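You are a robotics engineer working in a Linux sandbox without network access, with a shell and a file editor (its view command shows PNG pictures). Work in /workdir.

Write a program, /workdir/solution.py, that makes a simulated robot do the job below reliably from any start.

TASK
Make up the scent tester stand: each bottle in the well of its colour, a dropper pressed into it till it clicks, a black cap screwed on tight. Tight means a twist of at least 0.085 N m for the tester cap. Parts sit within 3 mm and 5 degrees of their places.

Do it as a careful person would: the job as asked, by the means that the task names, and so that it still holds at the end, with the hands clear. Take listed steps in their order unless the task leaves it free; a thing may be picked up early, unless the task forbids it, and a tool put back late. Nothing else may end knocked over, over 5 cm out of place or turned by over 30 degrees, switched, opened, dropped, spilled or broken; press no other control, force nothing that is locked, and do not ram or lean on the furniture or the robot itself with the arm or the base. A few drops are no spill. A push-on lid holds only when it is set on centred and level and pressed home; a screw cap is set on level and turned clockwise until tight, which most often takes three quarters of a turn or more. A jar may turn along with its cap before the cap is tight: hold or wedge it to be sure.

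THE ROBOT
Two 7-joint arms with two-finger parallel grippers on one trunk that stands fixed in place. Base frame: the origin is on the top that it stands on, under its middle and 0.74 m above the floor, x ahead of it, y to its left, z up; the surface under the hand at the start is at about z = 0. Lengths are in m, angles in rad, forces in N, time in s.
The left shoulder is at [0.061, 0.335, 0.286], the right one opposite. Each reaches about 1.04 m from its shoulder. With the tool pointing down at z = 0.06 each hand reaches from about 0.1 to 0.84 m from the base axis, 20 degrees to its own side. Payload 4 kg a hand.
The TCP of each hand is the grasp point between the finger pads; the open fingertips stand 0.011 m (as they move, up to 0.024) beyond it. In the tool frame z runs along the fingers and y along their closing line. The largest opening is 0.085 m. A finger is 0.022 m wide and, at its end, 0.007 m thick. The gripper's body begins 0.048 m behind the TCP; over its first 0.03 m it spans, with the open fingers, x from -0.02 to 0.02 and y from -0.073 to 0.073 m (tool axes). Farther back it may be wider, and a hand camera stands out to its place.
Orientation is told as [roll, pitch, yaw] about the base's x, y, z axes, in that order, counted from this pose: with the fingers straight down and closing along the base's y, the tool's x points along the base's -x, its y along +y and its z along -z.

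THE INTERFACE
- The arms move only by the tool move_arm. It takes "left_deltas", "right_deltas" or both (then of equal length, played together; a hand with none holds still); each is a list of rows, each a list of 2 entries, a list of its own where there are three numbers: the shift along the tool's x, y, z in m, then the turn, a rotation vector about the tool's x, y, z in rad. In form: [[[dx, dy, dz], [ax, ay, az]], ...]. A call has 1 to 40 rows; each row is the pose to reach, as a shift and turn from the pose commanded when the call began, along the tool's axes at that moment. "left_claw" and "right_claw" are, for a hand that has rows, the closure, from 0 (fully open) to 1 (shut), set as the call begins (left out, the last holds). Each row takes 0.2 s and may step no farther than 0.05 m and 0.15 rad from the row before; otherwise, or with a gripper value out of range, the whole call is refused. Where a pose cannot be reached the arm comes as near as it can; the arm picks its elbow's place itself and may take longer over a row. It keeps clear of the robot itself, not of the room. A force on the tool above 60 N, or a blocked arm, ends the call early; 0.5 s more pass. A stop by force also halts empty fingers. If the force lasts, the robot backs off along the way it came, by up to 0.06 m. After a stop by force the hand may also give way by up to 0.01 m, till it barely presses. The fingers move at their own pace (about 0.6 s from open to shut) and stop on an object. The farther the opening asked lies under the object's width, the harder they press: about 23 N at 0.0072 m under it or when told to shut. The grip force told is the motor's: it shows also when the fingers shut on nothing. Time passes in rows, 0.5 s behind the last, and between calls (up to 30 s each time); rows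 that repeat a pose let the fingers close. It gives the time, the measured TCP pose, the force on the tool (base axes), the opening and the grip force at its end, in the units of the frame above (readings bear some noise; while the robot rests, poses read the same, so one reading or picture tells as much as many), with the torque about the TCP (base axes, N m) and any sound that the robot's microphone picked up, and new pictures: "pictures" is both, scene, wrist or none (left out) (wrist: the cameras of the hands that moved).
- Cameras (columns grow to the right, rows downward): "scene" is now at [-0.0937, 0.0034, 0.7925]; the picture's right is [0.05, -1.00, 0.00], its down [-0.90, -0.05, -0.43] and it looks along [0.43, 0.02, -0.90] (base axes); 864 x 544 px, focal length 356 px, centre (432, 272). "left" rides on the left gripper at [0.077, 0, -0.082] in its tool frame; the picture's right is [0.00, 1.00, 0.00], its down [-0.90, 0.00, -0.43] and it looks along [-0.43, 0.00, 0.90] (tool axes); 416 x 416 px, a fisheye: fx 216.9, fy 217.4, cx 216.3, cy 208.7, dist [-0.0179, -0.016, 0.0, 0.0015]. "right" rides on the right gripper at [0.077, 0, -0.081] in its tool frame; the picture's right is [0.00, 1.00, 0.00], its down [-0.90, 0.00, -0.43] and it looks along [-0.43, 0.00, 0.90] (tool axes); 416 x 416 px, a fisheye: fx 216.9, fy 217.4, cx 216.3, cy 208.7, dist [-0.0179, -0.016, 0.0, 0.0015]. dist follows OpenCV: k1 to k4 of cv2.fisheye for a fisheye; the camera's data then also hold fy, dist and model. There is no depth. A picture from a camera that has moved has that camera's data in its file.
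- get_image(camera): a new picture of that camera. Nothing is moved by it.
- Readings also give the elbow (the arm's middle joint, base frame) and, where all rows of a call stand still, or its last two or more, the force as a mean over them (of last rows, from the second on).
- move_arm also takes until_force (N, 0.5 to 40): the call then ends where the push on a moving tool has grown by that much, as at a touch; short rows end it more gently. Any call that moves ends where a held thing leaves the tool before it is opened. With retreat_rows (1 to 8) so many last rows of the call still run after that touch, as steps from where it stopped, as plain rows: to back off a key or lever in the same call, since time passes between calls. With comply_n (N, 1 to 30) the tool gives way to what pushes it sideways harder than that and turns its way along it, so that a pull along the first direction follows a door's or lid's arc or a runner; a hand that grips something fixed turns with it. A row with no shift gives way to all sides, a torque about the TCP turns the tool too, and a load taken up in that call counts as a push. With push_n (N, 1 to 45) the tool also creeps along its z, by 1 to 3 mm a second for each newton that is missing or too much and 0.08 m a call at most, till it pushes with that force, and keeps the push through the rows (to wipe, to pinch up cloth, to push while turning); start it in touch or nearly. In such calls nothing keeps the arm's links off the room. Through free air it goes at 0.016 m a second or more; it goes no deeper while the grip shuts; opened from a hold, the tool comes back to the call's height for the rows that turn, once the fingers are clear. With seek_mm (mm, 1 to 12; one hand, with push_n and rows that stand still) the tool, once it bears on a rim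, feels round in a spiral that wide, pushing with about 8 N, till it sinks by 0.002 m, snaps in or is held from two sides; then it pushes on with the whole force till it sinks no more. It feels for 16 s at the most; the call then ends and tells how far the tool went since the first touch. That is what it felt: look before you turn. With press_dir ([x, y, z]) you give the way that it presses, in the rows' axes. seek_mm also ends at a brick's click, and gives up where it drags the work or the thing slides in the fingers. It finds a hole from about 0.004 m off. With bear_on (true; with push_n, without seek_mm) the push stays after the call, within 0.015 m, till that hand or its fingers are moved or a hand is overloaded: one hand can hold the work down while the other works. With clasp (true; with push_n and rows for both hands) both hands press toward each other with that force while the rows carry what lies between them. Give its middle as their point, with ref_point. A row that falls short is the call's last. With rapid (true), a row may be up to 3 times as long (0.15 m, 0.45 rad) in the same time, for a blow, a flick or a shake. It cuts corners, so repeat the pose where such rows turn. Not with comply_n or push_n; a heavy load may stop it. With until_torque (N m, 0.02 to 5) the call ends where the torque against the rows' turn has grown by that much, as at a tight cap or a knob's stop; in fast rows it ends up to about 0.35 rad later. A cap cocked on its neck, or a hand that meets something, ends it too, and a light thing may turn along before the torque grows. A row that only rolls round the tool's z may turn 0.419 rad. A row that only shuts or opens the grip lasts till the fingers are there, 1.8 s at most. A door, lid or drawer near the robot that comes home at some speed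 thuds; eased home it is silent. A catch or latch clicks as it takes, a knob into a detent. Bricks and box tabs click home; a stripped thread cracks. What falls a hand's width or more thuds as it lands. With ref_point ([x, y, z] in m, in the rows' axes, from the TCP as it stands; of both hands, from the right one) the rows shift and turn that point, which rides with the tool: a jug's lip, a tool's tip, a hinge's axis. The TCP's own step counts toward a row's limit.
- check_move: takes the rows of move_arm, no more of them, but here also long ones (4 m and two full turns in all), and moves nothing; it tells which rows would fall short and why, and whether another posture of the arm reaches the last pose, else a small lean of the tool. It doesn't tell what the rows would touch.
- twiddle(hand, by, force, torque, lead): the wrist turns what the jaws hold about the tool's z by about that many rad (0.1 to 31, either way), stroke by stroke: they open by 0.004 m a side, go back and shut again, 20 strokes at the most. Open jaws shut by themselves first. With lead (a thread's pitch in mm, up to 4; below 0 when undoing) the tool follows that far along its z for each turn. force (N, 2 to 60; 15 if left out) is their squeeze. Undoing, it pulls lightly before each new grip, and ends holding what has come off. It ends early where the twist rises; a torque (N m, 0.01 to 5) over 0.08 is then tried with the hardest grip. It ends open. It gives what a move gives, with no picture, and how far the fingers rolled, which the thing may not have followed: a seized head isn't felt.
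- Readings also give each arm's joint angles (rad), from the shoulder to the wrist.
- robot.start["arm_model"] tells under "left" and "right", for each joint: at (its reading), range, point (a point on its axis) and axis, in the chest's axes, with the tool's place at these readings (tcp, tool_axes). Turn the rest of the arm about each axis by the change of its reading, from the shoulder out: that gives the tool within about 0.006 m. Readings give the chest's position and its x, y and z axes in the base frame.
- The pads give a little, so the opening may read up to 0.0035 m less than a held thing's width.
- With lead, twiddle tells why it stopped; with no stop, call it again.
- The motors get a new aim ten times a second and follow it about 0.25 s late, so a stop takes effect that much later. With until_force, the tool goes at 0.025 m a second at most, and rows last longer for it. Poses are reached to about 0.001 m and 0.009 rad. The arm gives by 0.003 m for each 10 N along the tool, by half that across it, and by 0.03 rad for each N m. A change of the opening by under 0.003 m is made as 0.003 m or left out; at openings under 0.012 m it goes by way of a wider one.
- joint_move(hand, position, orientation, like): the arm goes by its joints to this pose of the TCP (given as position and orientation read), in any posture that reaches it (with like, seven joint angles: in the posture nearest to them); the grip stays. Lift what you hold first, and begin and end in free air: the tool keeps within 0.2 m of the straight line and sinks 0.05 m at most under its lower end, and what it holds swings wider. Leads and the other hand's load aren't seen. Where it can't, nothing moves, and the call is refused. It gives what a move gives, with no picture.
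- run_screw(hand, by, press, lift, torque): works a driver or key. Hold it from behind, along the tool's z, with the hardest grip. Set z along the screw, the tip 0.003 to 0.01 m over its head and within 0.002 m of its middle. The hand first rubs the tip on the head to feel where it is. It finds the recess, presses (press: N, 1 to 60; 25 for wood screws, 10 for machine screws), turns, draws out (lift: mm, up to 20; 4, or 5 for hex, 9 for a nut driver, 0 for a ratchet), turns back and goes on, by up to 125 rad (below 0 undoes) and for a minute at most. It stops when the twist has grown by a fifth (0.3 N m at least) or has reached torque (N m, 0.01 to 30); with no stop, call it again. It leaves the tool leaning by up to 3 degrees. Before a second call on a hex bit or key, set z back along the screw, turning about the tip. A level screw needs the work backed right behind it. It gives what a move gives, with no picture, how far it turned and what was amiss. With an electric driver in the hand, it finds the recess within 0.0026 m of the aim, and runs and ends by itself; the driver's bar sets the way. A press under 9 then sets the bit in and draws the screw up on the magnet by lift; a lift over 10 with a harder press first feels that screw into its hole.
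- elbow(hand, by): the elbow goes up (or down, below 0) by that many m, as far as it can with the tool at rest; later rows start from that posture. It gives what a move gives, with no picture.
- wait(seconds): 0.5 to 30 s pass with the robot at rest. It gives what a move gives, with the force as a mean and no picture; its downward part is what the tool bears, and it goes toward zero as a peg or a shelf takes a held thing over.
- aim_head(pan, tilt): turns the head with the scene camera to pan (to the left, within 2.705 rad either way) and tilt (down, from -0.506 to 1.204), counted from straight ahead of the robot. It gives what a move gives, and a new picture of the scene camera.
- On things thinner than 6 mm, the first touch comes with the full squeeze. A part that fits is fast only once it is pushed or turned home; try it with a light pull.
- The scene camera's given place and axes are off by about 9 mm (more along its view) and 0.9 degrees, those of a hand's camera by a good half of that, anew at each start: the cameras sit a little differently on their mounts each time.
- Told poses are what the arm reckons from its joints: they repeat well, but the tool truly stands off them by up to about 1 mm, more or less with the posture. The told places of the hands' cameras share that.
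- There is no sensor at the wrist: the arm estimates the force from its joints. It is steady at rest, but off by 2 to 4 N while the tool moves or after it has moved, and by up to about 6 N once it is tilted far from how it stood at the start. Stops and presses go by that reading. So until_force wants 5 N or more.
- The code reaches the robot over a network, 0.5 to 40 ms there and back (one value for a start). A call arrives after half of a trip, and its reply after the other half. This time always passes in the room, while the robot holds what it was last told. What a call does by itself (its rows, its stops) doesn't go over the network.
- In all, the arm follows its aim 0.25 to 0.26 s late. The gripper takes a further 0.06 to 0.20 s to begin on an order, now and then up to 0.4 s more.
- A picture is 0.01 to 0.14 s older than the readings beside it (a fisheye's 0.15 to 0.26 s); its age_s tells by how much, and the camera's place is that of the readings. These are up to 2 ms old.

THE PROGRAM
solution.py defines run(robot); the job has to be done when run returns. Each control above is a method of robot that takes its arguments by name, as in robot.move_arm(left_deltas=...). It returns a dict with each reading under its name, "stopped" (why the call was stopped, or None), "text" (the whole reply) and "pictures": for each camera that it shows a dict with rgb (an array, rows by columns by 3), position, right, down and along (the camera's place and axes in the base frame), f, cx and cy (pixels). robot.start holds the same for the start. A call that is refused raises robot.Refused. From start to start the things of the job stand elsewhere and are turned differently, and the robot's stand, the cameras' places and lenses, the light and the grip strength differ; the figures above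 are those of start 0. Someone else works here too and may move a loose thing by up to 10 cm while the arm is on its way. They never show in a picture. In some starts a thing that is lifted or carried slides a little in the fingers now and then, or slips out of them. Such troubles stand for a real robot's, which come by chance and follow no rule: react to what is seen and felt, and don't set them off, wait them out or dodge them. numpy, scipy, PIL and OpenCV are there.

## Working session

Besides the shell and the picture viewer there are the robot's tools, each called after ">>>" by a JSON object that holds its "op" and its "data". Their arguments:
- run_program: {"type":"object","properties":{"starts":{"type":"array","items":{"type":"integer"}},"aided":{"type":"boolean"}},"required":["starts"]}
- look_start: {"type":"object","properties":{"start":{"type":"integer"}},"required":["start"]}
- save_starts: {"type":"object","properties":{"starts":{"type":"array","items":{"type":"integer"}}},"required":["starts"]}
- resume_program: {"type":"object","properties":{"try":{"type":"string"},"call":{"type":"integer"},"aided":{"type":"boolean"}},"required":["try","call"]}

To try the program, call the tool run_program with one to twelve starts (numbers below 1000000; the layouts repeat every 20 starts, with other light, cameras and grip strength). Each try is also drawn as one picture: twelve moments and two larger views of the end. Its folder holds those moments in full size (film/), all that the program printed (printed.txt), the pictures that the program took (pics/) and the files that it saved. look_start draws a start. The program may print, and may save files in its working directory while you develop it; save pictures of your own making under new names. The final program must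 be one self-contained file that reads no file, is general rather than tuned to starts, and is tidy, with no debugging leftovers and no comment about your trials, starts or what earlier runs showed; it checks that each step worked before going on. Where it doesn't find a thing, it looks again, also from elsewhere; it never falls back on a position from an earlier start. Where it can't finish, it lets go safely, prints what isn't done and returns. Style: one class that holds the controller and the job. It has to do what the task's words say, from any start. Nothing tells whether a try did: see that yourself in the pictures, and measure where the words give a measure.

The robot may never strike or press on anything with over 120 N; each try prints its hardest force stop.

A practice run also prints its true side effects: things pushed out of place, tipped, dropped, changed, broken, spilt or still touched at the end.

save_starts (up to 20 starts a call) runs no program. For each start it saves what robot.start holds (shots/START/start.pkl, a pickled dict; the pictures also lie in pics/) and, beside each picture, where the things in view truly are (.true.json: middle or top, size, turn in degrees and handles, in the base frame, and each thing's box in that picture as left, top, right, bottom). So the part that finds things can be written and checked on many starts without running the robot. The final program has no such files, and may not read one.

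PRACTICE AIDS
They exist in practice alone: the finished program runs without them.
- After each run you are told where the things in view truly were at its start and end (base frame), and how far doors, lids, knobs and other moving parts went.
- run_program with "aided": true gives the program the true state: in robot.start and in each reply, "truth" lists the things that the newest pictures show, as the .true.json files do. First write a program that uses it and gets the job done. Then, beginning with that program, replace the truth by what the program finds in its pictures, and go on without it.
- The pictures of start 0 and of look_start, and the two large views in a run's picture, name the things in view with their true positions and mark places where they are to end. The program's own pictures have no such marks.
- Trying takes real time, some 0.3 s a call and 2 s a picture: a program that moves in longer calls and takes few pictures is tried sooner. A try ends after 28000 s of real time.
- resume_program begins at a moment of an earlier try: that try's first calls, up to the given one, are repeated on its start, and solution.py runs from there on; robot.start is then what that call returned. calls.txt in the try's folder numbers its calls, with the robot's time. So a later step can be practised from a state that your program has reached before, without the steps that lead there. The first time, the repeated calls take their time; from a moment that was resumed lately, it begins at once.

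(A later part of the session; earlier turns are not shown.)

```bash
cd /workdir; wc -l src/*.py; cat dev/build.sh; ls runs | tail -30
```

```text
  217 src/a_head.py
  401 src/b_optics.py
  264 src/c_motion.py
  351 src/d_vision.py
  191 src/e_plan.py
  300 src/f_job.py
 1724 total
#!/bin/bash
# build.sh out [addon...]
cd /workdir; out=$1; shift
cat src/a_head.py src/b_optics.py src/c_motion.py src/d_vision.py src/e_plan.py src/f_job.py "$@" > $out
python3 -m py_compile $out
014_start10
014_start11
014_start12
014_start13
014_start14
014_start15
014_start16
014_start17
014_start18
014_start19
015_start102
015_start103
015_start104
015_start105
015_start106
015_start107
015_start108
015_start109
016_start200
016_start201
016_start203
016_start206
016_start207
016_start208
016_start210
016_start212
016_start214
016_start215
016_start217
016_start219
```

```bash
cd /workdir; cat src/a_head.py src/b_optics.py
```

```text
"""Makes up the scent tester stand: bottles into their wells, then droppers, then caps.

Upright bottles are carried by one hand. A part that lies on its side is taken across its
foot by one hand and passed to the other, which holds it along its axis and sets it in from
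above. Poses are 4 x 4 matrices; a part's own z points from its foot to its head.
"""
from functools import cache
from itertools import product
from types import SimpleNamespace as Data

import cv2
import numpy as np
from numpy.linalg import inv, norm
from scipy.spatial.transform import Rotation

X, Y, Z = np.eye(3)
HANDS = ('left', 'right')
OTHER = {'left': 'right', 'right': 'left'}
SIDE = {'left': 1, 'right': -1}
DOWN = np.diag([-1., 1., -1., 1.])
ACROSS = np.array([[0, 0, 1, 0], [0, -1, 0, 0], [1, 0, 0, 0], [0, 0, 0, 1.]])
ALONG = np.array([[0, 1, 0, 0], [1, 0, 0, 0], [0, 0, -1, 0], [0, 0, 0, 1.]])
STILL = [[0, 0, 0], [0, 0, 0]]
WIDEST = 0.085
TRAVEL_HEIGHT = 0.18
TRAVEL_FLOOR = 0.11
SWIVELS = np.array([0, -0.3, 0.3, -0.6, 0.6, -0.9, 0.9])
JOINT_LIMITS = np.array([2.9, 2.1, 2.6, 2.49, 2.6, 1.97, 2.85])
CAP_TORQUE = 0.13
CAP_LEAD_MM = 3.0
CAP_TURN = (5.5, 16)
PROBES = [0.00085 * np.sqrt(step) * np.array([np.cos(2.4 * step), np.sin(2.4 * step), 0]) for step in range(2, 17)]
SIGHT = 0.42

TABLE = np.array((0.826, 1.218))
CARD = Data(width=0.42, height=0.3, lean=0.6, setback=0.23)
WELLS = [(0.056 * index, 0.005) for index in range(-2, 3)]
TAGS = [(x, -0.026) for x, _ in WELLS]

# least: the agreement that all edges and the crosswise ones need for it to count as still there.
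STAND = Data(half=(0.148, 0.04, 0.015), tags=TAGS, least=(0.35, 0.33))
BOARD = Data(half=(0.11, 0.02, 0.007), tags=[], least=(0.3, -1))

# solids: (round, from, to, half width) along the axis.
# rests: (height, tilt) of the ways in which it can stand or lie, the usual one first.
# edge, bite: where the giver's pad ends along the axis and how far it reaches past the axis.
# reach: the part's middle along the taker's tool.  seat: its middle when set in.  top: its top.
# slack: how far above its seat it may stop and still be in.  crease: the weight of inner edges.
# score: the edge agreement of a clear sighting.  least: the share of it that a known and a new
# thing need.  shade: this percentile of its pixels is at least so much darker than the table.
PARTS = {
    'bottle': Data(half=(0.015, 0.015, 0.037), rests=((0.037, 0), (0.015, np.pi / 2)), edge=-0.016, bite=0.011,
                   foot_width=0.030, head_width=0.030, openings=(0.052, 0.04), reach=0.023,
                   seat=0.049, top=0.086, slack=0.006, crease=0, score=0.8, least=(0.55, 0.7), shade=(20, 0.3),
                   solids=((False, -0.036, 0.0168, 0.0145), (True, 0.0168, 0.0367, 0.0085))),
    'dropper': Data(half=(0.0085, 0.0085, 0.012), rests=((0.0076, 1.786), (0.01, 1.135), (0.012, 0)),
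                    edge=-0.0065, bite=0.006, foot_width=0.0112, head_width=0.0128, openings=(0.028, 0.021), reach=0.024,
                    seat=0.091, top=0.103, slack=0.0043, crease=0.7, score=0.5, least=(0.3, 0.48), shade=(5, 0.12),
                    solids=((True, -0.012, -0.005, 0.0056), (True, -0.005, -0.003, 0.0085),
                            (True, -0.003, 0.0063, 0.0065), (True, 0.0063, 0.012, 0.00225))),
    'cap': Data(half=(0.013, 0.013, 0.0175), rests=((0.013, np.pi / 2), (0.0175, 0)), edge=-0.003, bite=0.0095,
                foot_width=0.0256, head_width=0.0256, openings=(0.043, 0.035), reach=0.0245,
                seat=0.095, top=0.113, slack=0.005, crease=0.3, score=1.35, least=(0.33, 0.58), shade=(40, 0.6),
                solids=((True, -0.0171, 0.0171, 0.0128),)),
}
KINDS = tuple(PARTS)
LABEL = Data(bore=0.0058, fields=((0.0129, -0.033, 0.0132), (0.0113, -0.0082, 0.0085)))


def shift(offset):
    pose = np.eye(4)
    pose[:3, 3] = offset
    return pose


def turn(vector):
    pose = np.eye(4)
    pose[:3, :3] = Rotation.from_rotvec(vector).as_matrix()
    return pose


def nudge(numbers):
    """The pose that a shift and a rotation vector lead to."""
    return shift(numbers[:3]) @ turn(numbers[3:6])


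def flat(x, y, yaw, z=0.0):
    return shift([x, y, z]) @ turn(yaw * Z)


def slid(pose, numbers):
    """A pose shifted over the table and turned on the spot."""
    return shift(pose[:3, 3]) @ flat(*numbers) @ shift(-pose[:3, 3]) @ pose


def moved(pose, points):
    return np.asarray(points) @ pose[:3, :3].T + pose[:3, 3]


def unit(vectors):
    return vectors / (norm(vectors, axis=-1, keepdims=True) + 1e-12)


def among(thing, things):
    return any(thing is other for other in things)


def heading(vector):
    return np.arctan2(vector[1], vector[0])


def wrapped(angle):
    return (angle + np.pi) % (2 * np.pi) - np.pi


def between(start, end):
    """The shift and the rotation vector that lead from one pose to another, in its axes."""
    step = inv(start) @ end
    return step[:3, 3], Rotation.from_matrix(step[:3, :3]).as_rotvec()


def zyz(matrices):
    return np.stack([np.arctan2(matrices[..., 1, 2], matrices[..., 0, 2]),
                     np.arccos(np.clip(matrices[..., 2, 2], -1, 1)),
                     np.arctan2(matrices[..., 2, 1], -matrices[..., 2, 0])], -1)


def rest_pose(rest, x, y, yaw):
    """A part at rest on the table; unless it is upright, its head points toward yaw and its own x down."""
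    height, tilt = rest
    return flat(x, y, yaw, height) @ turn(tilt * Y)


def is_upright(pose):
    return abs(pose[2, 2]) > 0.7


def rest_yaw(pose):
    return heading(pose[:3, 0 if is_upright(pose) else 2])


def rested(kind, pose):
    """How a part comes to rest that is let go at this pose just above the table."""
    rest = min(PARTS[kind].rests, key=lambda rest: abs(np.cos(rest[1]) - pose[2, 2]))
    return rest_pose(rest, *pose[:2, 3], rest_yaw(pose))


def approach(goal, height):
    """The poses by which a goal is approached: at travelling height, just above it, and itself."""
    return [shift(max(TRAVEL_HEIGHT - goal[2, 3], height) * Z) @ goal, shift(height * Z) @ goal, goal]


def block(pose, half, radius=0.0):
    """An obstacle: a box, grown by a radius, as one row of numbers."""
    return np.r_[pose[:3, :3].ravel(), pose[:3, 3], half, radius]


def ball_blocks(balls):
    return [block(shift(ball[:3]), (0, 0, 0), ball[3]) for ball in balls]


def gaps(balls, blocks):
    """The distance from each ball (x, y, z, radius) to the nearest obstacle."""
    blocks = np.asarray(blocks)
    axes = blocks[:, :9].reshape(-1, 3, 3)
    local = balls[..., :3] @ np.hstack(axes) - np.einsum('mi,mij->mj', blocks[:, 9:12], axes).ravel()
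    beyond = np.abs(local.reshape(*balls.shape[:-1], -1, 3)) - blocks[:, 12:15]
    distance = norm(np.maximum(beyond, 0), axis=-1) + np.minimum(beyond.max(-1), 0)
    return (distance - blocks[:, 15]).min(-1) - balls[..., 3]


def placed(poses, balls):
    """Balls given in a tool's frame, at each of the tool's poses."""
    poses = np.asarray(poses)
    centres = np.einsum('nij,mj->nmi', poses[:, :3, :3], balls[:, :3]) + poses[:, None, :3, 3]
    return np.dstack([centres, np.tile(balls[:, 3], (len(poses), 1))])


def tip_reach(opening):
    """How far the fingertips stand beyond the TCP."""
    return np.sqrt(0.05715 ** 2 - (0.0372 - (WIDEST - opening) / 2) ** 2) - 0.0324


def finger_balls(opening):
    tip, half = tip_reach(opening), opening / 2
    balls = [(x, half + 0.0035, tip - back, 0.0036)
             for x, back in product((-0.008, 0, 0.008), (0.003, 0.011))]
    balls += [(x, half + 0.006, tip - back, 0.0065) for x, back in product((-0.005, 0.005), (0.02, 0.03))]
    return np.array(balls + [(x, -y, z, r) for x, y, z, r in balls])


def body_balls(opening):
    """The finger links, the gripper's body and what is mounted on it."""
    tip, half = tip_reach(opening), opening / 2
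    balls = [(x, half + out, tip - back, 0.011)
             for x, (out, back) in product((-0.009, 0.009), ((0.008, 0.042), (0.021, 0.051)))]
    balls += [(0, half / 2 + 0.038, tip - 0.072, 0.016), (0, 0.054, tip - 0.092, 0.016),
              (0, 0.018, -0.08, 0.03), (0.056, 0.024, -0.165, 0.03)]
    balls += [(x, -y, z, r) for x, y, z, r in balls]
    balls += [(0, 0, -back, 0.044) for back in (0.115, 0.15, 0.19, 0.23, 0.27)]
    return np.array(balls + [(0.08, 0, -0.092, 0.026), (0.05, 0, -0.11, 0.025), (-0.04, 0, -0.125, 0.02)])


def hand_balls(opening, held=None):
    balls = np.vstack([finger_balls(opening), body_balls(opening)])
    if held is None:
        return balls
    wide, _, long = PARTS[held.kind].half
    ends = moved(held.offset, [(wide - long) * Z, (long - wide) * Z])
    return np.vstack([balls, np.c_[ends, [1.2 * wide] * 2]])


def lowest_tip(pose, opening):
    corners = [(x, side * (width / 2 + 0.007), tip_reach(width))
               for x, side, width in product((-0.011, 0.011), (-1, 1), opening)]
    return moved(pose, corners)[:, 2].min()


def project(view, points):
    """The pixels at which points of the base frame show."""
    local = (np.asarray(points) - view.pose[:3, 3]) @ view.pose[:3, :3]
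    if view.dist is None:
        return local[..., :2] / np.maximum(local[..., 2:], 1e-3) * view.focal + view.centre
    radius = norm(local[..., :2], axis=-1, keepdims=True) + 1e-12
    angle = np.minimum(np.arctan2(radius, local[..., 2:]), 1.5)
    return local[..., :2] / radius * angle * np.polyval(view.dist, angle ** 2) * view.focal + view.centre


def sample(image, pixels):
    """The image's values at any array of pixels; zero outside of it."""
    flatter = np.asarray(pixels, np.float32).reshape(-1, 2)
    padded = np.vstack([flatter, np.zeros((1024 - len(flatter) % 1024, 2), np.float32)]).reshape(-1, 1024, 2)
    values = cv2.remap(image, padded, None, cv2.INTER_LINEAR).reshape(-1, *image.shape[2:])
    return values[:len(flatter)].reshape(pixels.shape[:-1] + image.shape[2:])


def plane_grid(xs, ys, z):
    return np.stack(np.broadcast_arrays(xs[:, None], ys[None, :], z), -1)


def blur(image, sigma):
    return cv2.GaussianBlur(image, (0, 0), sigma)


def spread(image, rows, columns):
    return cv2.dilate(image, np.ones((rows, columns), np.uint8))


def edge_field(rgb):
    """How clearly an edge runs through each pixel and which way, as a vector of the doubled angle."""
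    down, right = np.gradient(blur(rgb, 0.7), axis=(0, 1))
    field = np.dstack([(right ** 2 - down ** 2).mean(2), 2 * (right * down).mean(2)])
    slope = np.sqrt(norm(field, axis=2)) + 1e-6
    field /= (slope * (blur(slope, 2.5) + 1.5))[..., None]
    return field - blur(field, 5)


def line(start, end, spacing):
    """An edge: points along it, each with the piece of it that the point stands for."""
    count = int(norm(end - start) / spacing) + 1
    piece = np.tile((end - start) / count, (count, 1))
    return np.c_[start + piece * (np.arange(count)[:, None] + 0.5), piece]


def polygon(corners, spacing):
    return np.vstack([line(start, end, spacing) for start, end in zip(corners, np.roll(corners, -1, 0))])


def rectangle(middle, half, spacing):
    return polygon(np.array([(1, 1, 0), (-1, 1, 0), (-1, -1, 0), (1, -1, 0)]) * (*half[:2], 0) + middle, spacing)


def circle(height, radius, spacing):
    angles = np.linspace(0, 2 * np.pi, int(2 * np.pi * radius / spacing) + 2)[1:]
    x, y, step = radius * np.cos(angles), radius * np.sin(angles), angles[0]
    return np.c_[x, y, np.full_like(x, height), -y * step, x * step, 0 * x]


@cache
def rims(kind):
    """The edges of a part's solids that do not depend on where it is seen from."""
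    spacing, edges = PARTS[kind].half[0] / 6, []
    for is_round, low, high, half in PARTS[kind].solids:
        for height in (low, high):
            edges.append(circle(height, half, spacing) if is_round else rectangle(height * Z, (half, half), spacing))
        for x, y in () if is_round else product((-half, half), repeat=2):
            edges.append(line(np.array((x, y, low)), np.array((x, y, high)), spacing))
    return np.vstack(edges)


@cache
def bottle_marks(quarter):
    """The mouth of a bottle, or the label and its name field on one of the four sides."""
    if quarter is None:
        return circle(PARTS['bottle'].solids[-1][2], LABEL.bore, 0.002)
    face = turn(quarter * np.pi / 2 * Z)
    return np.vstack([polygon(moved(face, [(0.015, -half, low), (0.015, half, low), (0.015, half, high),
                                           (0.015, -half, high)]), 0.003) for half, low, high in LABEL.fields])


def cast(kind, eye, sights):
    """How far along rays from the eye a part is met, and its normals there; all in the part's axes."""
    depth, normals = np.full(len(sights), np.inf), np.zeros_like(sights)
    for is_round, low, high, half in PARTS[kind].solids:
        crossings = (np.array([[(-half, -half, low)], [(half, half, high)]]) - eye) / (sights + 1e-12)
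        near, far = crossings.min(0), crossings.max(0)
        if is_round:
            slant = (sights[:, :2] ** 2).sum(1, keepdims=True) + 1e-12
            middle = -sights[:, :2] @ eye[:2, None] / slant
            root = np.sqrt(np.maximum(middle ** 2 - (eye[:2] @ eye[:2] - half ** 2) / slant, 0))
            near[:, :2], far[:, :2] = middle - root, middle + root
        entry = near.max(1)
        hit = (entry < far.min(1) - 0.0007) & (entry < depth)
        depth[hit] = entry[hit]
        normals[hit] = np.where(near[hit, 2:] == entry[hit, None], Z,
                                (eye + sights[hit] * entry[hit, None]) * (1, 1, 0) / half)
    return depth, normals


def outline(kind, view, pose):
    """The edges of a part at this pose that show in the view; creases count for less than its contour."""
    part, eye = PARTS[kind], moved(inv(pose), view.pose[:3, 3])
    edges = [rims(kind)]
    for (is_round, low, high, half), side in product(part.solids, (-1, 1)):
        if is_round and norm(eye[:2]) > half:
            angle = heading(eye) + side * np.arccos(half / norm(eye[:2]))
            foot = np.array((half * np.cos(angle), half * np.sin(angle), low))
            edges.append(line(foot, foot + (high - low) * Z, part.half[0] / 6))
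    edges = np.vstack(edges)
    behind = cast(kind, eye, unit(edges[:, :3] - eye))[0] - norm(edges[:, :3] - eye, axis=1)
    edges[behind < 0.0005, 3:] *= part.crease
    edges = [edges[(behind > -0.0005) & edges[:, 3:].any(1)]]
    if kind == 'bottle':
        facing = unit(eye) @ np.array([X, Y, -X, -Y, Z]).T - np.r_[[0.015] * 4, 0.037] / norm(eye)
        edges += [bottle_marks(quarter) for quarter, slope in zip((0, 1, 2, 3, None), facing) if slope > 0.15]
    return np.vstack(edges)


def drawn(view, pose, edges):
    """Where edges show in the picture: their pixels, their normals and their lengths there."""
    pixels, ends = project(view, moved(pose, [edges[:, :3], edges[:, :3] + edges[:, 3:]]))
    return pixels, unit(ends - pixels)[:, ::-1] * (1, -1), norm(ends - pixels, axis=1)


def response(field, pixels, normals):
    """How well the picture's edges at these pixels agree with these normals."""
< truncated lines 347-348 >
...ues[..., 0] * (x * x - y * y) + values[..., 1] * 2 * x * y


def agreement(view, pose, edges):
    """How well the picture bears the edges out, and what share of them is in sight."""
    pixels, normals, lengths = drawn(view, pose, edges)
    weights = lengths * sample(view.clear, pixels)
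    return response(view.edges, pixels, normals) @ weights / (weights.sum() + 1), weights.sum() / lengths.sum()


def matches(view, pose, edges, reach, slide):
    """How far off, along its normal, the picture shows each piece of the edges, and how surely."""
    pixels, normals, lengths = drawn(view, pose, edges)
    shifts = square(slide).reshape(-1, 1, 2)
    start = shifts[(response(view.soft, pixels + shifts, normals) @ lengths).argmax()]
    tried = np.linspace(-reach, reach, 25)[:, None]
    scores = response(view.edges, pixels + start + tried[..., None] * normals, normals)
    misses = tried[(scores * (1 - 0.4 * (tried / reach) ** 2)).argmax(0), 0] + (start * normals).sum(1)
    weights = np.clip(scores.max(0) - 0.2, 0, 1) * np.minimum(lengths, 3) * sample(view.clear, pixels + start)
    return pixels, normals, misses, weights


def fit(sights, spreads, reaches, slide=0):
    """Finds the numbers, each about within its spread, that lay shapes onto the edges in pictures.

    A sight is a view, a shape (edges, or a kind of part) and a function from the numbers to its pose.
    """
    spreads = np.array(spreads, float)
    numbers = np.zeros(len(spreads))
    for reach in reaches:
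        rows = []
        for view, shape, place in sights:
            pose = place(numbers)
            edges = outline(shape, view, pose) if isinstance(shape, str) else shape
            pixels, normals, misses, weights = matches(view, pose, edges, reach, slide)
            nudged = project(view, [moved(place(numbers + step), edges[:, :3]) for step in 1e-6 * np.eye(len(spreads))])
            rows.append(np.c_[misses, weights, ((nudged - pixels) * normals).sum(2).T / 1e-6])
        rows = np.vstack(rows)
        misses, weights, slopes = rows[:, 0], rows[:, 1], rows[:, 2:]
        change, slide = np.zeros(len(spreads)), 0
        for tolerance in reach * np.array([10, 1, 0.5, 0.25, 0.25]):
            pull = slopes.T * weights / (1 + ((misses - slopes @ change) / tolerance) ** 2)
            change = np.linalg.solve(pull @ slopes + np.diag(spreads ** -2), pull @ misses - numbers / spreads ** 2)
        numbers = numbers + change
    return numbers


def cover(view, blocks, margin=0.0):
    """Marks the pixels that show none of the obstacles."""
    mask = np.ones(view.colour.shape[:2], np.float32)
    cube = np.array(list(product((-1, 0, 1), repeat=3)))
    for row in blocks:
        pieces = np.int32(row[12:15] / 0.04) + 1
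        half = row[12:15] / pieces
        for middle in product(*[range(1 - count, count, 2) for count in pieces]):
            corners = (np.unique((cube + middle) * half, axis=0) @ row[:9].reshape(3, 3).T + row[9:12])[:, None]
            points = (corners + unit(cube) * (1.06 * row[15] + margin)).reshape(-1, 3)
            points = points[unit(points - view.pose[:3, 3]) @ view.pose[:3, 2] > 0.15]
            if len(points) > 2:
                cv2.fillConvexPoly(mask, cv2.convexHull(np.int32(project(view, points).round().clip(-3000, 3000))), 0)
    return mask


def masked(view, blocks):
    """A view in which the pixels that show these obstacles do not count."""
    mask = cover(view, blocks, 0.001)
    return Data(**vars(view) | {'clear': view.clear * mask, 'soft': view.soft * mask[..., None]})


def rays(view):
    """The direction in which each pixel of a fisheye looks."""
    offsets = (np.dstack(np.indices(view.grey.shape)[::-1]) - view.centre) / view.focal
    angles = np.linspace(0, 1.5, 100)
    angle = np.interp(norm(offsets, axis=2), angles * np.polyval(view.dist, angles ** 2), angles)[..., None]
    return np.float32(np.dstack([unit(offsets) * np.sin(angle), np.cos(angle)]) @ view.pose[:3, :3].T)


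def tones(tone, table):
    """How each pixel's colour differs from that of the bare table around it."""
    for darkest in (0.8, 0.4):
        bare = table * (tone.mean(2) > -darkest) * (np.ptp(tone, axis=2) < darkest / 2)
        small = cv2.resize(np.dstack([tone * bare[..., None], bare]), None, fx=0.25, fy=0.25, interpolation=cv2.INTER_AREA)
        small = cv2.resize(blur(small, 4) + 0.05 * blur(small, 12), tone.shape[1::-1])
        tone = tone - small[..., :3] / (small[..., 3:] + 1e-3)
    return tone


def card_edges():
    """The rim of the instruction card and the lines that are printed on it."""
    half = CARD.width / 2
    return np.vstack([line(np.array((0, -half, z)), np.array((0, half, z)), 0.006) for z in (0, 0.138, 0.267, CARD.height)]
                     + [line(np.array((0, y, 0)), np.array((0, y, 0.267)), 0.006) for y in (-half, -0.067, 0.067, half)])


def top_edges(fixture):
    """The edges on the top of the stand or the board."""
    top = 2 * fixture.half[2]
    return np.vstack([rectangle(top * Z, fixture.half, 0.004)]
                     + [rectangle((*tag, top), (0.024, 0.01), 0.004) for tag in fixture.tags])


def foot_edges(fixture, view, pose):
    """The lower edges of those sides of the stand or the board that face a view."""
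    edges = rectangle(0 * Z, fixture.half, 0.004)
    return edges[(np.cross(edges[:, 3:], Z) * (moved(inv(pose), view.pose[:3, 3]) - edges[:, :3])).sum(1) > 0]


def pad_edges(opening):
    """The light strips on the sides of the finger pads that face the hand's camera."""
    tip = tip_reach(opening) - 0.0044
    strip = np.array([(0.011, opening / 2 + out, tip - back)
                      for out, back in ((0.0018, 0), (0.0065, 0), (0.0065, 0.0337), (0.0018, 0.0337))])
    return np.vstack([polygon(strip * (1, side, 1), 0.0012) for side in (1, -1)])


def sideways(view, tool, opening):
    """How far along its x a tool truly stands off its pose, by the symmetry of the finger that faces a view."""
    xs, side = 0.0002 * np.arange(-125, 126), np.sign(moved(inv(tool), view.pose[:3, 3])[1])
    finger = plane_grid(xs, tip_reach(opening) - np.arange(0.003, 0.08, 0.001), side * (opening / 2 + 0.014))
    grey = sample(blur(view.grey, 0.7), project(view, moved(tool, finger[..., [0, 2, 1]])))
    slopes = np.tanh(np.gradient(grey, axis=0) / 0.07)
    strips = [slopes[first:first + 201] for first in range(51)]
    return xs[100 + np.argmin([(strip * strip[::-1]).sum() / ((strip ** 2).sum() + 1e-6) for strip in strips])]


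def peaks(image, least, size):
    """The pixels at which an image has its highest local maxima, highest first."""
    rows, columns = np.nonzero((image >= spread(image, size, size)) & (image > least))
    return np.c_[columns, rows][np.argsort(-image[rows, columns])]


def silhouette(view, kind, pose):
    """Marks the pixels that a part at this pose covers."""
    mask = np.zeros(view.grey.shape, np.float32)
    for is_round, low, high, half in PARTS[kind].solids:
        ends = [circle(z, half, half / 3) if is_round else rectangle(z * Z, (half, half), half / 3) for z in (low, high)]
        cv2.fillConvexPoly(mask, cv2.convexHull(np.int32(project(view, moved(pose, np.vstack(ends)[:, :3])).round())), 1)
    return mask


def square(radius, step=1.0):
    """A square of pixel offsets, rows by columns."""
    return plane_grid(*[np.arange(-radius, radius + 0.01, step)] * 2, 0)[..., 1::-1]


def showing(view, mask, kind, pose):
    """The share of a part's outline that falls on a mask."""
    pixels, _, lengths = drawn(view, pose, outline(kind, view, pose))
    return sample(mask, pixels) @ lengths / lengths.sum()


def match_edges(view, kind, pose, radius):
    """How well a part's edges fit the picture at best when they are shifted, and that shift."""
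    pixels, normals, lengths = drawn(view, pose, outline(kind, view, pose))
    shifts = square(radius, 1.5).reshape(-1, 1, 2)
    scores = response(view.soft, pixels + shifts, normals) @ lengths / lengths.sum()
    return scores.max(), shifts[scores.argmax(), 0]


def match_shading(view, kind, pose, radius):
    """The share of the fine shading that a pale part explains at best, in whatever light, and its shift."""
    eye, pixel = view.pose[:3, 3], project(view, pose[:3, 3])
    size = int(view.focal[0] * 0.016 / norm(pose[:3, 3] - eye)) + 4
    shape = (2 * size + 1, 2 * size + 1, -1)
    depth, normals = cast(kind, moved(inv(pose), eye), sample(view.rays, pixel + square(size)).reshape(-1, 3) @ pose[:3, :3])
    body = np.float32(depth < np.inf).reshape(shape)
    layers = blur(np.float32(np.dstack([body, normals.reshape(shape), (1 - body) * blur(body, size / 4)[..., None]])), 0.8)
    layers = np.linalg.svd((layers - blur(layers, 1.5)).reshape(-1, 5), full_matrices=False)[0].reshape(shape)
    patch = sample(view.detail, pixel + square(size + radius))
    patch = np.tanh(patch / (2.5 * patch[radius:-radius, radius:-radius].std() + 1e-6))
    explained = sum(cv2.matchTemplate(patch, layer, cv2.TM_CCORR) ** 2 for layer in cv2.split(layers))
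    return explained.max() / ((patch[radius // 2:-radius // 2, radius // 2:-radius // 2] ** 2).sum() + 1e-6), square(radius).reshape(-1, 2)[explained.argmax()]


def onto(view, pose, anchor, pixel):
    """The pose, shifted over the table until the point on its axis at the anchor shows at the pixel."""
    eye, sight, point = view.pose[:3, 3], sample(view.rays, pixel.clip(0, len(view.rays) - 1)), moved(pose, anchor * Z)
    return shift((eye + sight * (point[2] - eye[2]) / min(sight[2], -0.1) - point) * (1, 1, 0)) @ pose


def align(view, pose, edges, slide, doubt=0.02):
    """Fits a large thing on the table to a view, starting from a pose that is off by some pixels."""
    pose = slid(pose, fit([(view, edges, lambda numbers: slid(pose, numbers))],
                          (doubt, doubt, 8 * doubt), (5, 3, 2, 1.5), slide))
    score, share = agreement(view, pose, edges)
    return Data(pose=pose, score=score, share=share)


def settle(view, kind, pose, slide=0):
    """Fits a part on the table to a view, starting from a pose that is nearly right."""
    pose = slid(pose, fit([(view, kind, lambda numbers: slid(pose, numbers))], (0.003, 0.003, 0.15), (2.5, 1.5, 1), slide))
    score, share = agreement(view, pose, outline(kind, view, pose))
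    tone = view.tone[spread(silhouette(view, kind, pose), 3, 3) * view.clear > 0].mean(1)
    percent, depth = PARTS[kind].shade
    sure = min(share / 0.6, 1) * np.clip(-np.percentile(np.r_[tone, 0], percent) / depth, 0, 1)
    return Data(kind=kind, pose=pose, worth=sure * score / PARTS[kind].score, sure=sure,
                distance=norm(pose[:3, 3] - view.pose[:3, 3]))


def search(view, kind, rest, pixel):
    """Finds the pose on the table at which a part that shows near a pixel fits best, resting this way."""
    upright, match = rest[1] == 0, match_shading if kind == 'dropper' else match_edges
    turns = (np.pi / 2 if kind == 'bottle' else 0.1) if upright else np.pi if kind == 'cap' else 2 * np.pi
    anchor, radius = 0.025 * (kind == 'bottle'), int(0.011 * view.focal[0] / max(sample(view.range, pixel), 0.08)) + 2
    poses = [onto(view, rest_pose(rest, 0, 0, yaw), anchor, pixel) for yaw in np.arange(0, turns - 0.01, np.pi / 20)]
    scores, shifts = map(np.array, zip(*[match(view, kind, pose, radius) for pose in poses]))
    tops = [index for index in np.argsort(-scores) if scores[index] >= scores[[index - 1, (index + 1) % len(poses)]].max()]
    best = max((settle(view, kind, onto(view, poses[index], anchor, pixel + shifts[index]))
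                for index in tops[:1 if kind == 'dropper' else 3]), key=lambda sighting: sighting.worth)
    if kind == 'dropper':
        rivals = scores[[pose[:3, 2] @ best.pose[:3, 2] < 0.6 for pose in poses]]
        best.worth = (best.worth + best.sure * scores.max() / best.distance / 0.85) / 2
        best.lead = 1 - rivals.max(initial=0) / (scores.max() + 1e-6)
    best.worth *= 1 if rest == PARTS[kind].rests[0] else 0.85
    return best


def recognise(view, kinds, pixel):
    """The best fit near a pixel of any of these kinds of part, however it rests."""
    return max((search(view, kind, rest, pixel) for kind in kinds for rest in PARTS[kind].rests),
               key=lambda sighting: sighting.worth)


def tint(view, points):
    """The colour at points of the base frame, as seen against that of the table."""
    return np.median(sample(view.colour, project(view, points)).reshape(-1, 3), axis=0) - view.white


def hue(view, points):
    colour = tint(view, points)
    return colour - colour.mean()


def label_clue(view, pose):
    """The hue of a bottle's label, the longer the better it shows."""
    clue, field = np.zeros(3), plane_grid(np.linspace(-0.03, -0.012, 5), np.linspace(-0.009, 0.009, 5), 0.015)[..., ::-1]
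    for quarter in range(4):
        face = pose @ turn(quarter * np.pi / 2 * Z)
        points = moved(face, field)
        toward = view.pose[:3, 3] - points[2, 2]
        if sample(view.clear, project(view, points)).mean() > 0.9:
            clue += hue(view, points) * max(unit(toward) @ face[:3, 0] - 0.12, 0) / norm(toward)
    return clue


def mouth_clue(view, pose):
    """A vector toward a cap's closed end, which is lighter than its mouth; the longer the surer."""
    eye, (radius, _, long) = moved(inv(pose), view.pose[:3, 3]), PARTS['cap'].half
    end = np.sign(eye[2])
    disc = moved(pose, np.vstack([circle(end * long, ring, 0.002)[:, :3] for ring in (0.002, 0.004, 0.006)]))
    side = moved(pose, [(radius * np.cos(angle), radius * np.sin(angle), z)
                        for angle, z in product(heading(eye) + np.linspace(-0.9, 0.9, 7), np.linspace(-0.012, 0.012, 5))])
    wall = np.percentile(sample(view.grey, project(view, side)), 10) - view.white.mean()
    weight = max((abs(eye[2]) - long) / (eye @ eye) - 0.7, 0) * (sample(view.clear, project(view, disc)).mean() > 0.7)
    return end * pose[:3, 2] * weight * np.clip(2 * tint(view, disc).mean() - wall + 2.2, -1, 1)


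def dark_seeds(view):
    """The middles of dark patches that are large enough for a cap or a bottle's shoulder."""
    dark = cv2.morphologyEx(np.uint8((blur(view.tone.mean(2), 1) < -0.6) * view.free), cv2.MORPH_CLOSE, np.ones((3, 3)))
    return peaks(blur(cv2.distanceTransform(dark, cv2.DIST_L2, 5) * view.range / view.focal[0], 1), 0.005, 9)


def pale_seeds(view):
    """The places at which pale ground shows shading that runs more than one way."""
    pale = cv2.erode(view.pale * view.free, np.ones((7, 7)), borderValue=0)
    fine, coarse = (blur(view.grey * pale, sigma) / (blur(pale, sigma) + 1e-3) for sigma in (1, 2.5))
    down, right = np.array(np.gradient(fine - coarse)) * cv2.erode(pale, np.ones((3, 3)))
    across, along, mixed = (blur(values, 4) for values in (right * right, down * down, right * down))
    weaker = (across + along - np.hypot(across - along, 2 * mixed)) * pale
    return peaks(weaker, 6 * np.median(weaker[pale > 0]), 15)[:12] if pale.any() else []
```

```bash
cd /workdir; cat src/c_motion.py
```

```text
class TesterStand:
    """The controller and the job."""

    def __init__(self, robot):
        self.robot = robot
        self.state = robot.start
        self.random = np.random.default_rng(0)
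        self.arms = {hand: self.arm_model(hand) for hand in HANDS}
        self.held = dict.fromkeys(HANDS)
        self.mounts, self.mismatch = {}, dict.fromkeys(HANDS, np.eye(4))
        self.corner = self.card = self.stand = self.board = self.tags = None
        self.things = []
        self.last_place, self.lost = np.array([0.3, 0.0]), None
        self.failed, self.faults = [], []
        self.sounds = ''
        self.trying = None
        self.finished = False
        self.level = [0] * len(WELLS)

    # Kinematics

    def arm_model(self, hand):
        model, chest = self.state['arm_model'][hand], np.array(self.state['chest position'])
        points = np.array(model['point']) + chest
        twists = np.zeros((7, 4, 4))
        for twist, axis, point in zip(twists, unit(np.array(model['axis'])), points):
            twist[:3, :3] = np.cross(np.eye(3), axis)
            twist[:3, 3] = -np.cross(axis, point)
        tool = shift(np.array(model['tcp']) + chest)
        tool[:3, :3] = np.array(model['tool_axes']).T
        side = SIDE[hand]
        return Data(at=np.array(model['at']), points=points, twists=twists, tool=tool,
                    shoulder=np.r_[points[0, :2], points[1, 2]],
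                    signs=np.array([-side, 1, side, 1, side, 1, side]),
                    upper=norm(points[3] - points[1]), fore=norm(points[5] - points[3]),
                    last=norm(tool[:3, 3] - points[5]))

    def forward(self, hand, postures):
        """The tool's poses and the joints' places for a list of postures."""
        arm = self.arms[hand]
        angles = (np.asarray(postures) - arm.at)[:, :, None, None]
        steps = np.eye(4) + np.sin(angles) * arm.twists + (1 - np.cos(angles)) * (arm.twists @ arm.twists)
        chain, joints = np.eye(4), []
        for index, point in enumerate(arm.points):
            chain = chain @ steps[:, index]
            joints.append(chain[:, :3, :3] @ point + chain[:, :3, 3])
        return chain @ arm.tool, np.stack(joints, 1)

    def inverse(self, hand, poses):
        """A posture for each pose and elbow swivel; NaN where the arm cannot take it."""
        arm = self.arms[hand]
        poses = np.repeat(np.asarray(poses), len(SWIVELS), axis=0)
        swivel = np.tile(SWIVELS, len(poses) // len(SWIVELS))[:, None]
        wrist = poses[:, :3, 3] - arm.last * poses[:, :3, 2] - arm.shoulder
        for _ in range(3):
            span, along = norm(wrist, axis=1, keepdims=True), unit(wrist)
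            up = unit(Z - along * along[:, 2:])
            out = np.cos(swivel) * up + np.sin(swivel) * np.cross(along, up)
            cosine = np.clip((arm.upper ** 2 + span ** 2 - arm.fore ** 2) / (2 * arm.upper * span), -1, 0.999)
            upper = cosine * along + np.sqrt(1 - cosine ** 2) * out
            fore = unit(wrist - arm.upper * upper)
            hinge = unit(np.cross(upper, fore))
            first = zyz(np.stack([np.cross(hinge, upper), hinge, upper], -1))
            back = np.abs(first[:, 2]) > np.pi / 2
            first[back] = first[back] * (1, -1, 1) + (np.pi, 0, np.pi)
            elbow = np.arccos(np.clip((upper * fore).sum(1), -1, 1))
            forearm = np.stack([np.cross(hinge, fore), hinge, fore], 1)
            last = zyz(forearm @ poses[:, :3, :3] * (-1, -1, 1))
            postures = wrapped(np.c_[first, elbow, last] * arm.signs)
            miss = poses[:, :3, 3] - self.forward(hand, postures)[0][:, :3, 3]
            wrist = wrist + miss
        postures[(norm(miss, axis=1) > 0.003) | (np.abs(postures) > JOINT_LIMITS).any(1)
                 | (postures[:, 3] < 0.25)] = np.nan
        return postures.reshape(-1, len(SWIVELS), 7)

    def pose(self, hand):
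        pose = shift(self.state[hand + '_position'])
        pose[:3, :3] = Rotation.from_euler('xyz', self.state[hand + '_orientation']).as_matrix()
        return pose @ DOWN

    def posture(self, hand):
        return np.array(self.state[hand + '_joint angles'])

    def width(self, hand):
        return self.state[hand + '_grip_width']

    # Clearance

    def link_balls(self, hand, postures):
        joints = self.forward(hand, postures)[1]
        shoulder, elbow, wrist = joints[:, 1], joints[:, 3], joints[:, 5]
        centres = [shoulder + (elbow - shoulder) * part for part in (0.4, 0.55, 0.7, 0.85, 1)]
        centres += [elbow + (wrist - elbow) * part for part in (0.2, 0.4, 0.6, 0.8, 1)]
        radii = [0.055] * 3 + [0.07, 0.07, 0.06] + [0.05] * 3 + [0.055]
        return np.dstack([np.stack(centres, 1), np.tile(radii, (len(joints), 1))])

    def arm_balls(self, hand, postures):
        tool = placed(self.forward(hand, postures)[0], hand_balls(self.width(hand), self.held[hand]))
        return np.concatenate([self.link_balls(hand, postures), tool], 1)

    def arm_blocks(self, hand):
        return ball_blocks(self.arm_balls(hand, [self.posture(hand)])[0])

    def columns(self):
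        """The columns on which the arms stand."""
        return [row for arm in self.arms.values() for row in (
            block(shift(arm.shoulder), (0, 0, 0), 0.068),
            block(shift(arm.shoulder * (1, 1, 0.5)), (0, 0, arm.shoulder[2] / 2), 0.049))]

    def room(self):
        """The walls, the card, the trunk and the arms' columns."""
        back, left = self.corner
        blocks = [block(shift([back + 0.5, 0, 0]), (0.5, 2, 2)), block(shift([0, left + 0.5, 0]), (2, 0.5, 2)),
                  block(shift([-0.1, 0, 0.5]), (0.11, 0.02, 0.5), 0.02), block(shift(0.0475 * Z), (0.07, 0.028, 0.0475)),
                  block(np.eye(4), (0.02, 0.02, 0.01), 0.03)] + self.columns()
        if self.card is None:
            return blocks + [block(self.card_pose(back - CARD.setback, left - TABLE[1] / 2, 0),
                                   (0.02, 1, CARD.height), 0.01)]
        return blocks + [block(self.card @ shift(CARD.height / 2 * Z), (0, CARD.width / 2, CARD.height / 2), 0.01)]

    @staticmethod
    def card_pose(x, y, yaw):
        return flat(x, y, yaw) @ turn(CARD.lean * Y)

    def seat(self, well, height):
        return self.stand @ shift([*WELLS[well], height])

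    def clutter(self, but_thing=None, but_well=None):
        """The room and all that stands on the table."""
        return (self.room() + self.stand_blocks(but_well) + self.board_blocks()
                + [block(thing.pose, PARTS[thing.kind].half) for thing in self.things if thing is not but_thing])

    def stations(self, hand, poses):
        """The best run of postures through the poses with its cost, or None."""
        runs = self.inverse(hand, poses).transpose(1, 0, 2)
        steps = np.abs(np.diff(runs, axis=1, prepend=runs[:, :1])).max((1, 2))
        usable = steps < 1.5
        if not usable.any():
            return None
        runs = runs[usable]
        clear = gaps(self.link_balls(hand, runs.reshape(-1, 7)), self.room()).reshape(len(runs), -1).min(1)
        slack = (JOINT_LIMITS - np.abs(runs)).min((1, 2))
        cost = (0.4 * np.abs(SWIVELS[usable]) + 0.08 * np.abs(runs[:, 0] - self.posture(hand)).max(1)
                + 8 * np.maximum(0.08 - clear, 0) + 1.5 * np.maximum(0.3 - slack, 0)
                + np.maximum(0.7 - runs[:, :, 3].min(1), 0) + np.where(clear > 0.005, 0, np.inf))
        best = cost.argmin()
        return Data(hand=hand, poses=poses, postures=runs[best], cost=cost[best]) if cost[best] < np.inf else None

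    # Motion

    def command(self, control, **arguments):
        """Calls the robot, and notices a thing that has left the fingers."""
        self.state = getattr(self.robot, control)(**arguments)
        self.sounds += str(self.state.get('heard', ''))
        for hand in HANDS:
            held = self.held[hand]
            if held is not None and self.width(hand) < 0.6 * held.width:
                self.held[hand], self.lost = None, self.pose(hand)[:2, 3]
                raise RuntimeError(f'the {held.kind} slipped out of the {hand} hand')
        return self.state

    def rows(self, hand, poses, pace=0.035, spin=0.14):
        start = last = self.pose(hand)
        rows = []
        for pose in poses:
            offset, rotation = between(last, pose)
            count = int(max(norm(offset) / pace, norm(rotation) / spin)) + 1
            for part in np.arange(1, count + 1) / count:
                step = between(start, last @ shift(offset * part) @ turn(rotation * part))
                rows.append([vector.tolist() for vector in step])
            last = pose
        return rows

    def glide(self, hand, *poses, **options):
        """Moves the tool along straight lines; tells whether it was stopped."""
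        return self.command('move_arm', **{hand + '_deltas': self.rows(hand, poses)}, **options)['stopped']

    def reach(self, hand, *poses, **options):
        """Moves the tool along straight lines that have to be free."""
        stopped = self.glide(hand, *poses, **options)
        offset, rotation = between(self.pose(hand), poses[-1])
        if norm(offset) > 0.004 or norm(rotation) > 0.04:
            raise RuntimeError(f'the {hand} hand fell short: {stopped}')

    def press(self, hand, force, rows=5, **options):
        return self.command('move_arm', **{hand + '_deltas': [STILL] * rows}, push_n=force, **options)

    def set_opening(self, hand, opening):
        if opening == 0 or abs(opening - self.width(hand)) > 0.002:
            self.command('move_arm', **{hand + '_deltas': [STILL], hand + '_claw': max(0, 1 - opening / WIDEST)})
        return self.width(hand)

    def let_go(self, hand, opening):
        self.held[hand] = None
        self.set_opening(hand, opening)

    def rise(self, hand):
        """Draws the hand straight up to where it can travel."""
        pose = self.pose(hand)
        if pose[2, 3] < TRAVEL_HEIGHT - 0.025:
            self.glide(hand, shift((TRAVEL_HEIGHT - pose[2, 3]) * Z) @ pose)

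    def route(self, hand, goal):
        """Postures that lead to the goal clear of everything, or None."""
        start = self.posture(hand)
        blocks = self.room() + self.arm_blocks(OTHER[hand]) + [block(np.eye(4), (2, 2, TRAVEL_FLOOR))]
        needed = np.minimum(gaps(self.arm_balls(hand, [start, goal]), blocks).min() - 0.002, 0.005)

        def free(first, last):
            count = int(np.abs(last - first).max() / 0.1) + 2
            return all(gaps(self.arm_balls(hand, part), blocks).min() > needed
                       for part in np.array_split(np.linspace(first, last, count), count // 8 + 1))

        if free(start, goal):
            return [goal]
        noise = self.random.normal(size=(300, 7)) * (0.3, 0.25, 0.2, 0.3, 0.2, 0.3, 0) - (0, 0.2, 0, 0, 0, 0, 0)
        vias = np.clip(start + (goal - start) * self.random.random((300, 7)) + noise, -JOINT_LIMITS, JOINT_LIMITS)
        vias = vias[np.argsort(norm(vias - start, axis=1) + norm(vias - goal, axis=1))]
        return next(([via, goal] for via in vias if free(via, via) and free(start, via) and free(via, goal)), None)

    def swing(self, hand, route, pose=None):
        """Follows a route by the joints, in legs short enough to be taken directly."""
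        legs = []
        for first, last in zip([self.posture(hand)] + route, route):
            legs += list(np.linspace(first, last, int(np.abs(last - first).max() / 2) + 2)[1:])
        poses = list(self.forward(hand, legs)[0])
        if pose is not None:
            poses[-1] = pose
        for posture, target in zip(legs, poses):
            orientation = Rotation.from_matrix((target @ DOWN)[:3, :3]).as_euler('xyz')
            reply = self.command('joint_move', hand=hand, position=target[:3, 3].tolist(),
                                 orientation=orientation.tolist(), like=posture.tolist())
            if reply['stopped']:
                raise RuntimeError(f'the {hand} arm was stopped on its way: {reply["stopped"]}')

    def park(self, hand):
        """Raises the arm out of the way of the other arm and of the head's camera."""
        posture = np.r_[np.array([0.3 * SIDE[hand], -0.25, 0, 1.35, 0, 1.5]) * self.arms[hand].signs[:6],
                        np.clip(self.posture(hand)[6], -2.6, 2.6)]
        if np.abs(posture - self.posture(hand)).max() > 0.15:
            self.rise(hand)
            route = self.route(hand, posture)
            if route is None:
                raise RuntimeError(f'the {hand} arm has no way to its parking place')
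            self.swing(hand, route)

    def travel(self, run, meeting=False):
        """Takes an arm to the first pose of a run; the other arm makes room for the whole run."""
        hand, other = run.hand, OTHER[run.hand]
        self.rise(hand)
        crowded = not meeting and gaps(self.arm_balls(hand, run.postures), self.arm_blocks(other)).min() < 0.06
        route = None if crowded else self.route(hand, run.postures[0])
        if route is None and not meeting:
            self.park(other)
            route = self.route(hand, run.postures[0])
        if route is None:
            raise RuntimeError(f'the {hand} arm finds no free way')
        self.swing(hand, route, run.poses[0])

    def can_reach(self, hand, *poses):
        reply = self.robot.check_move(**{hand + '_deltas': self.rows(hand, poses)})
        return 'fall short' not in reply['text']
```

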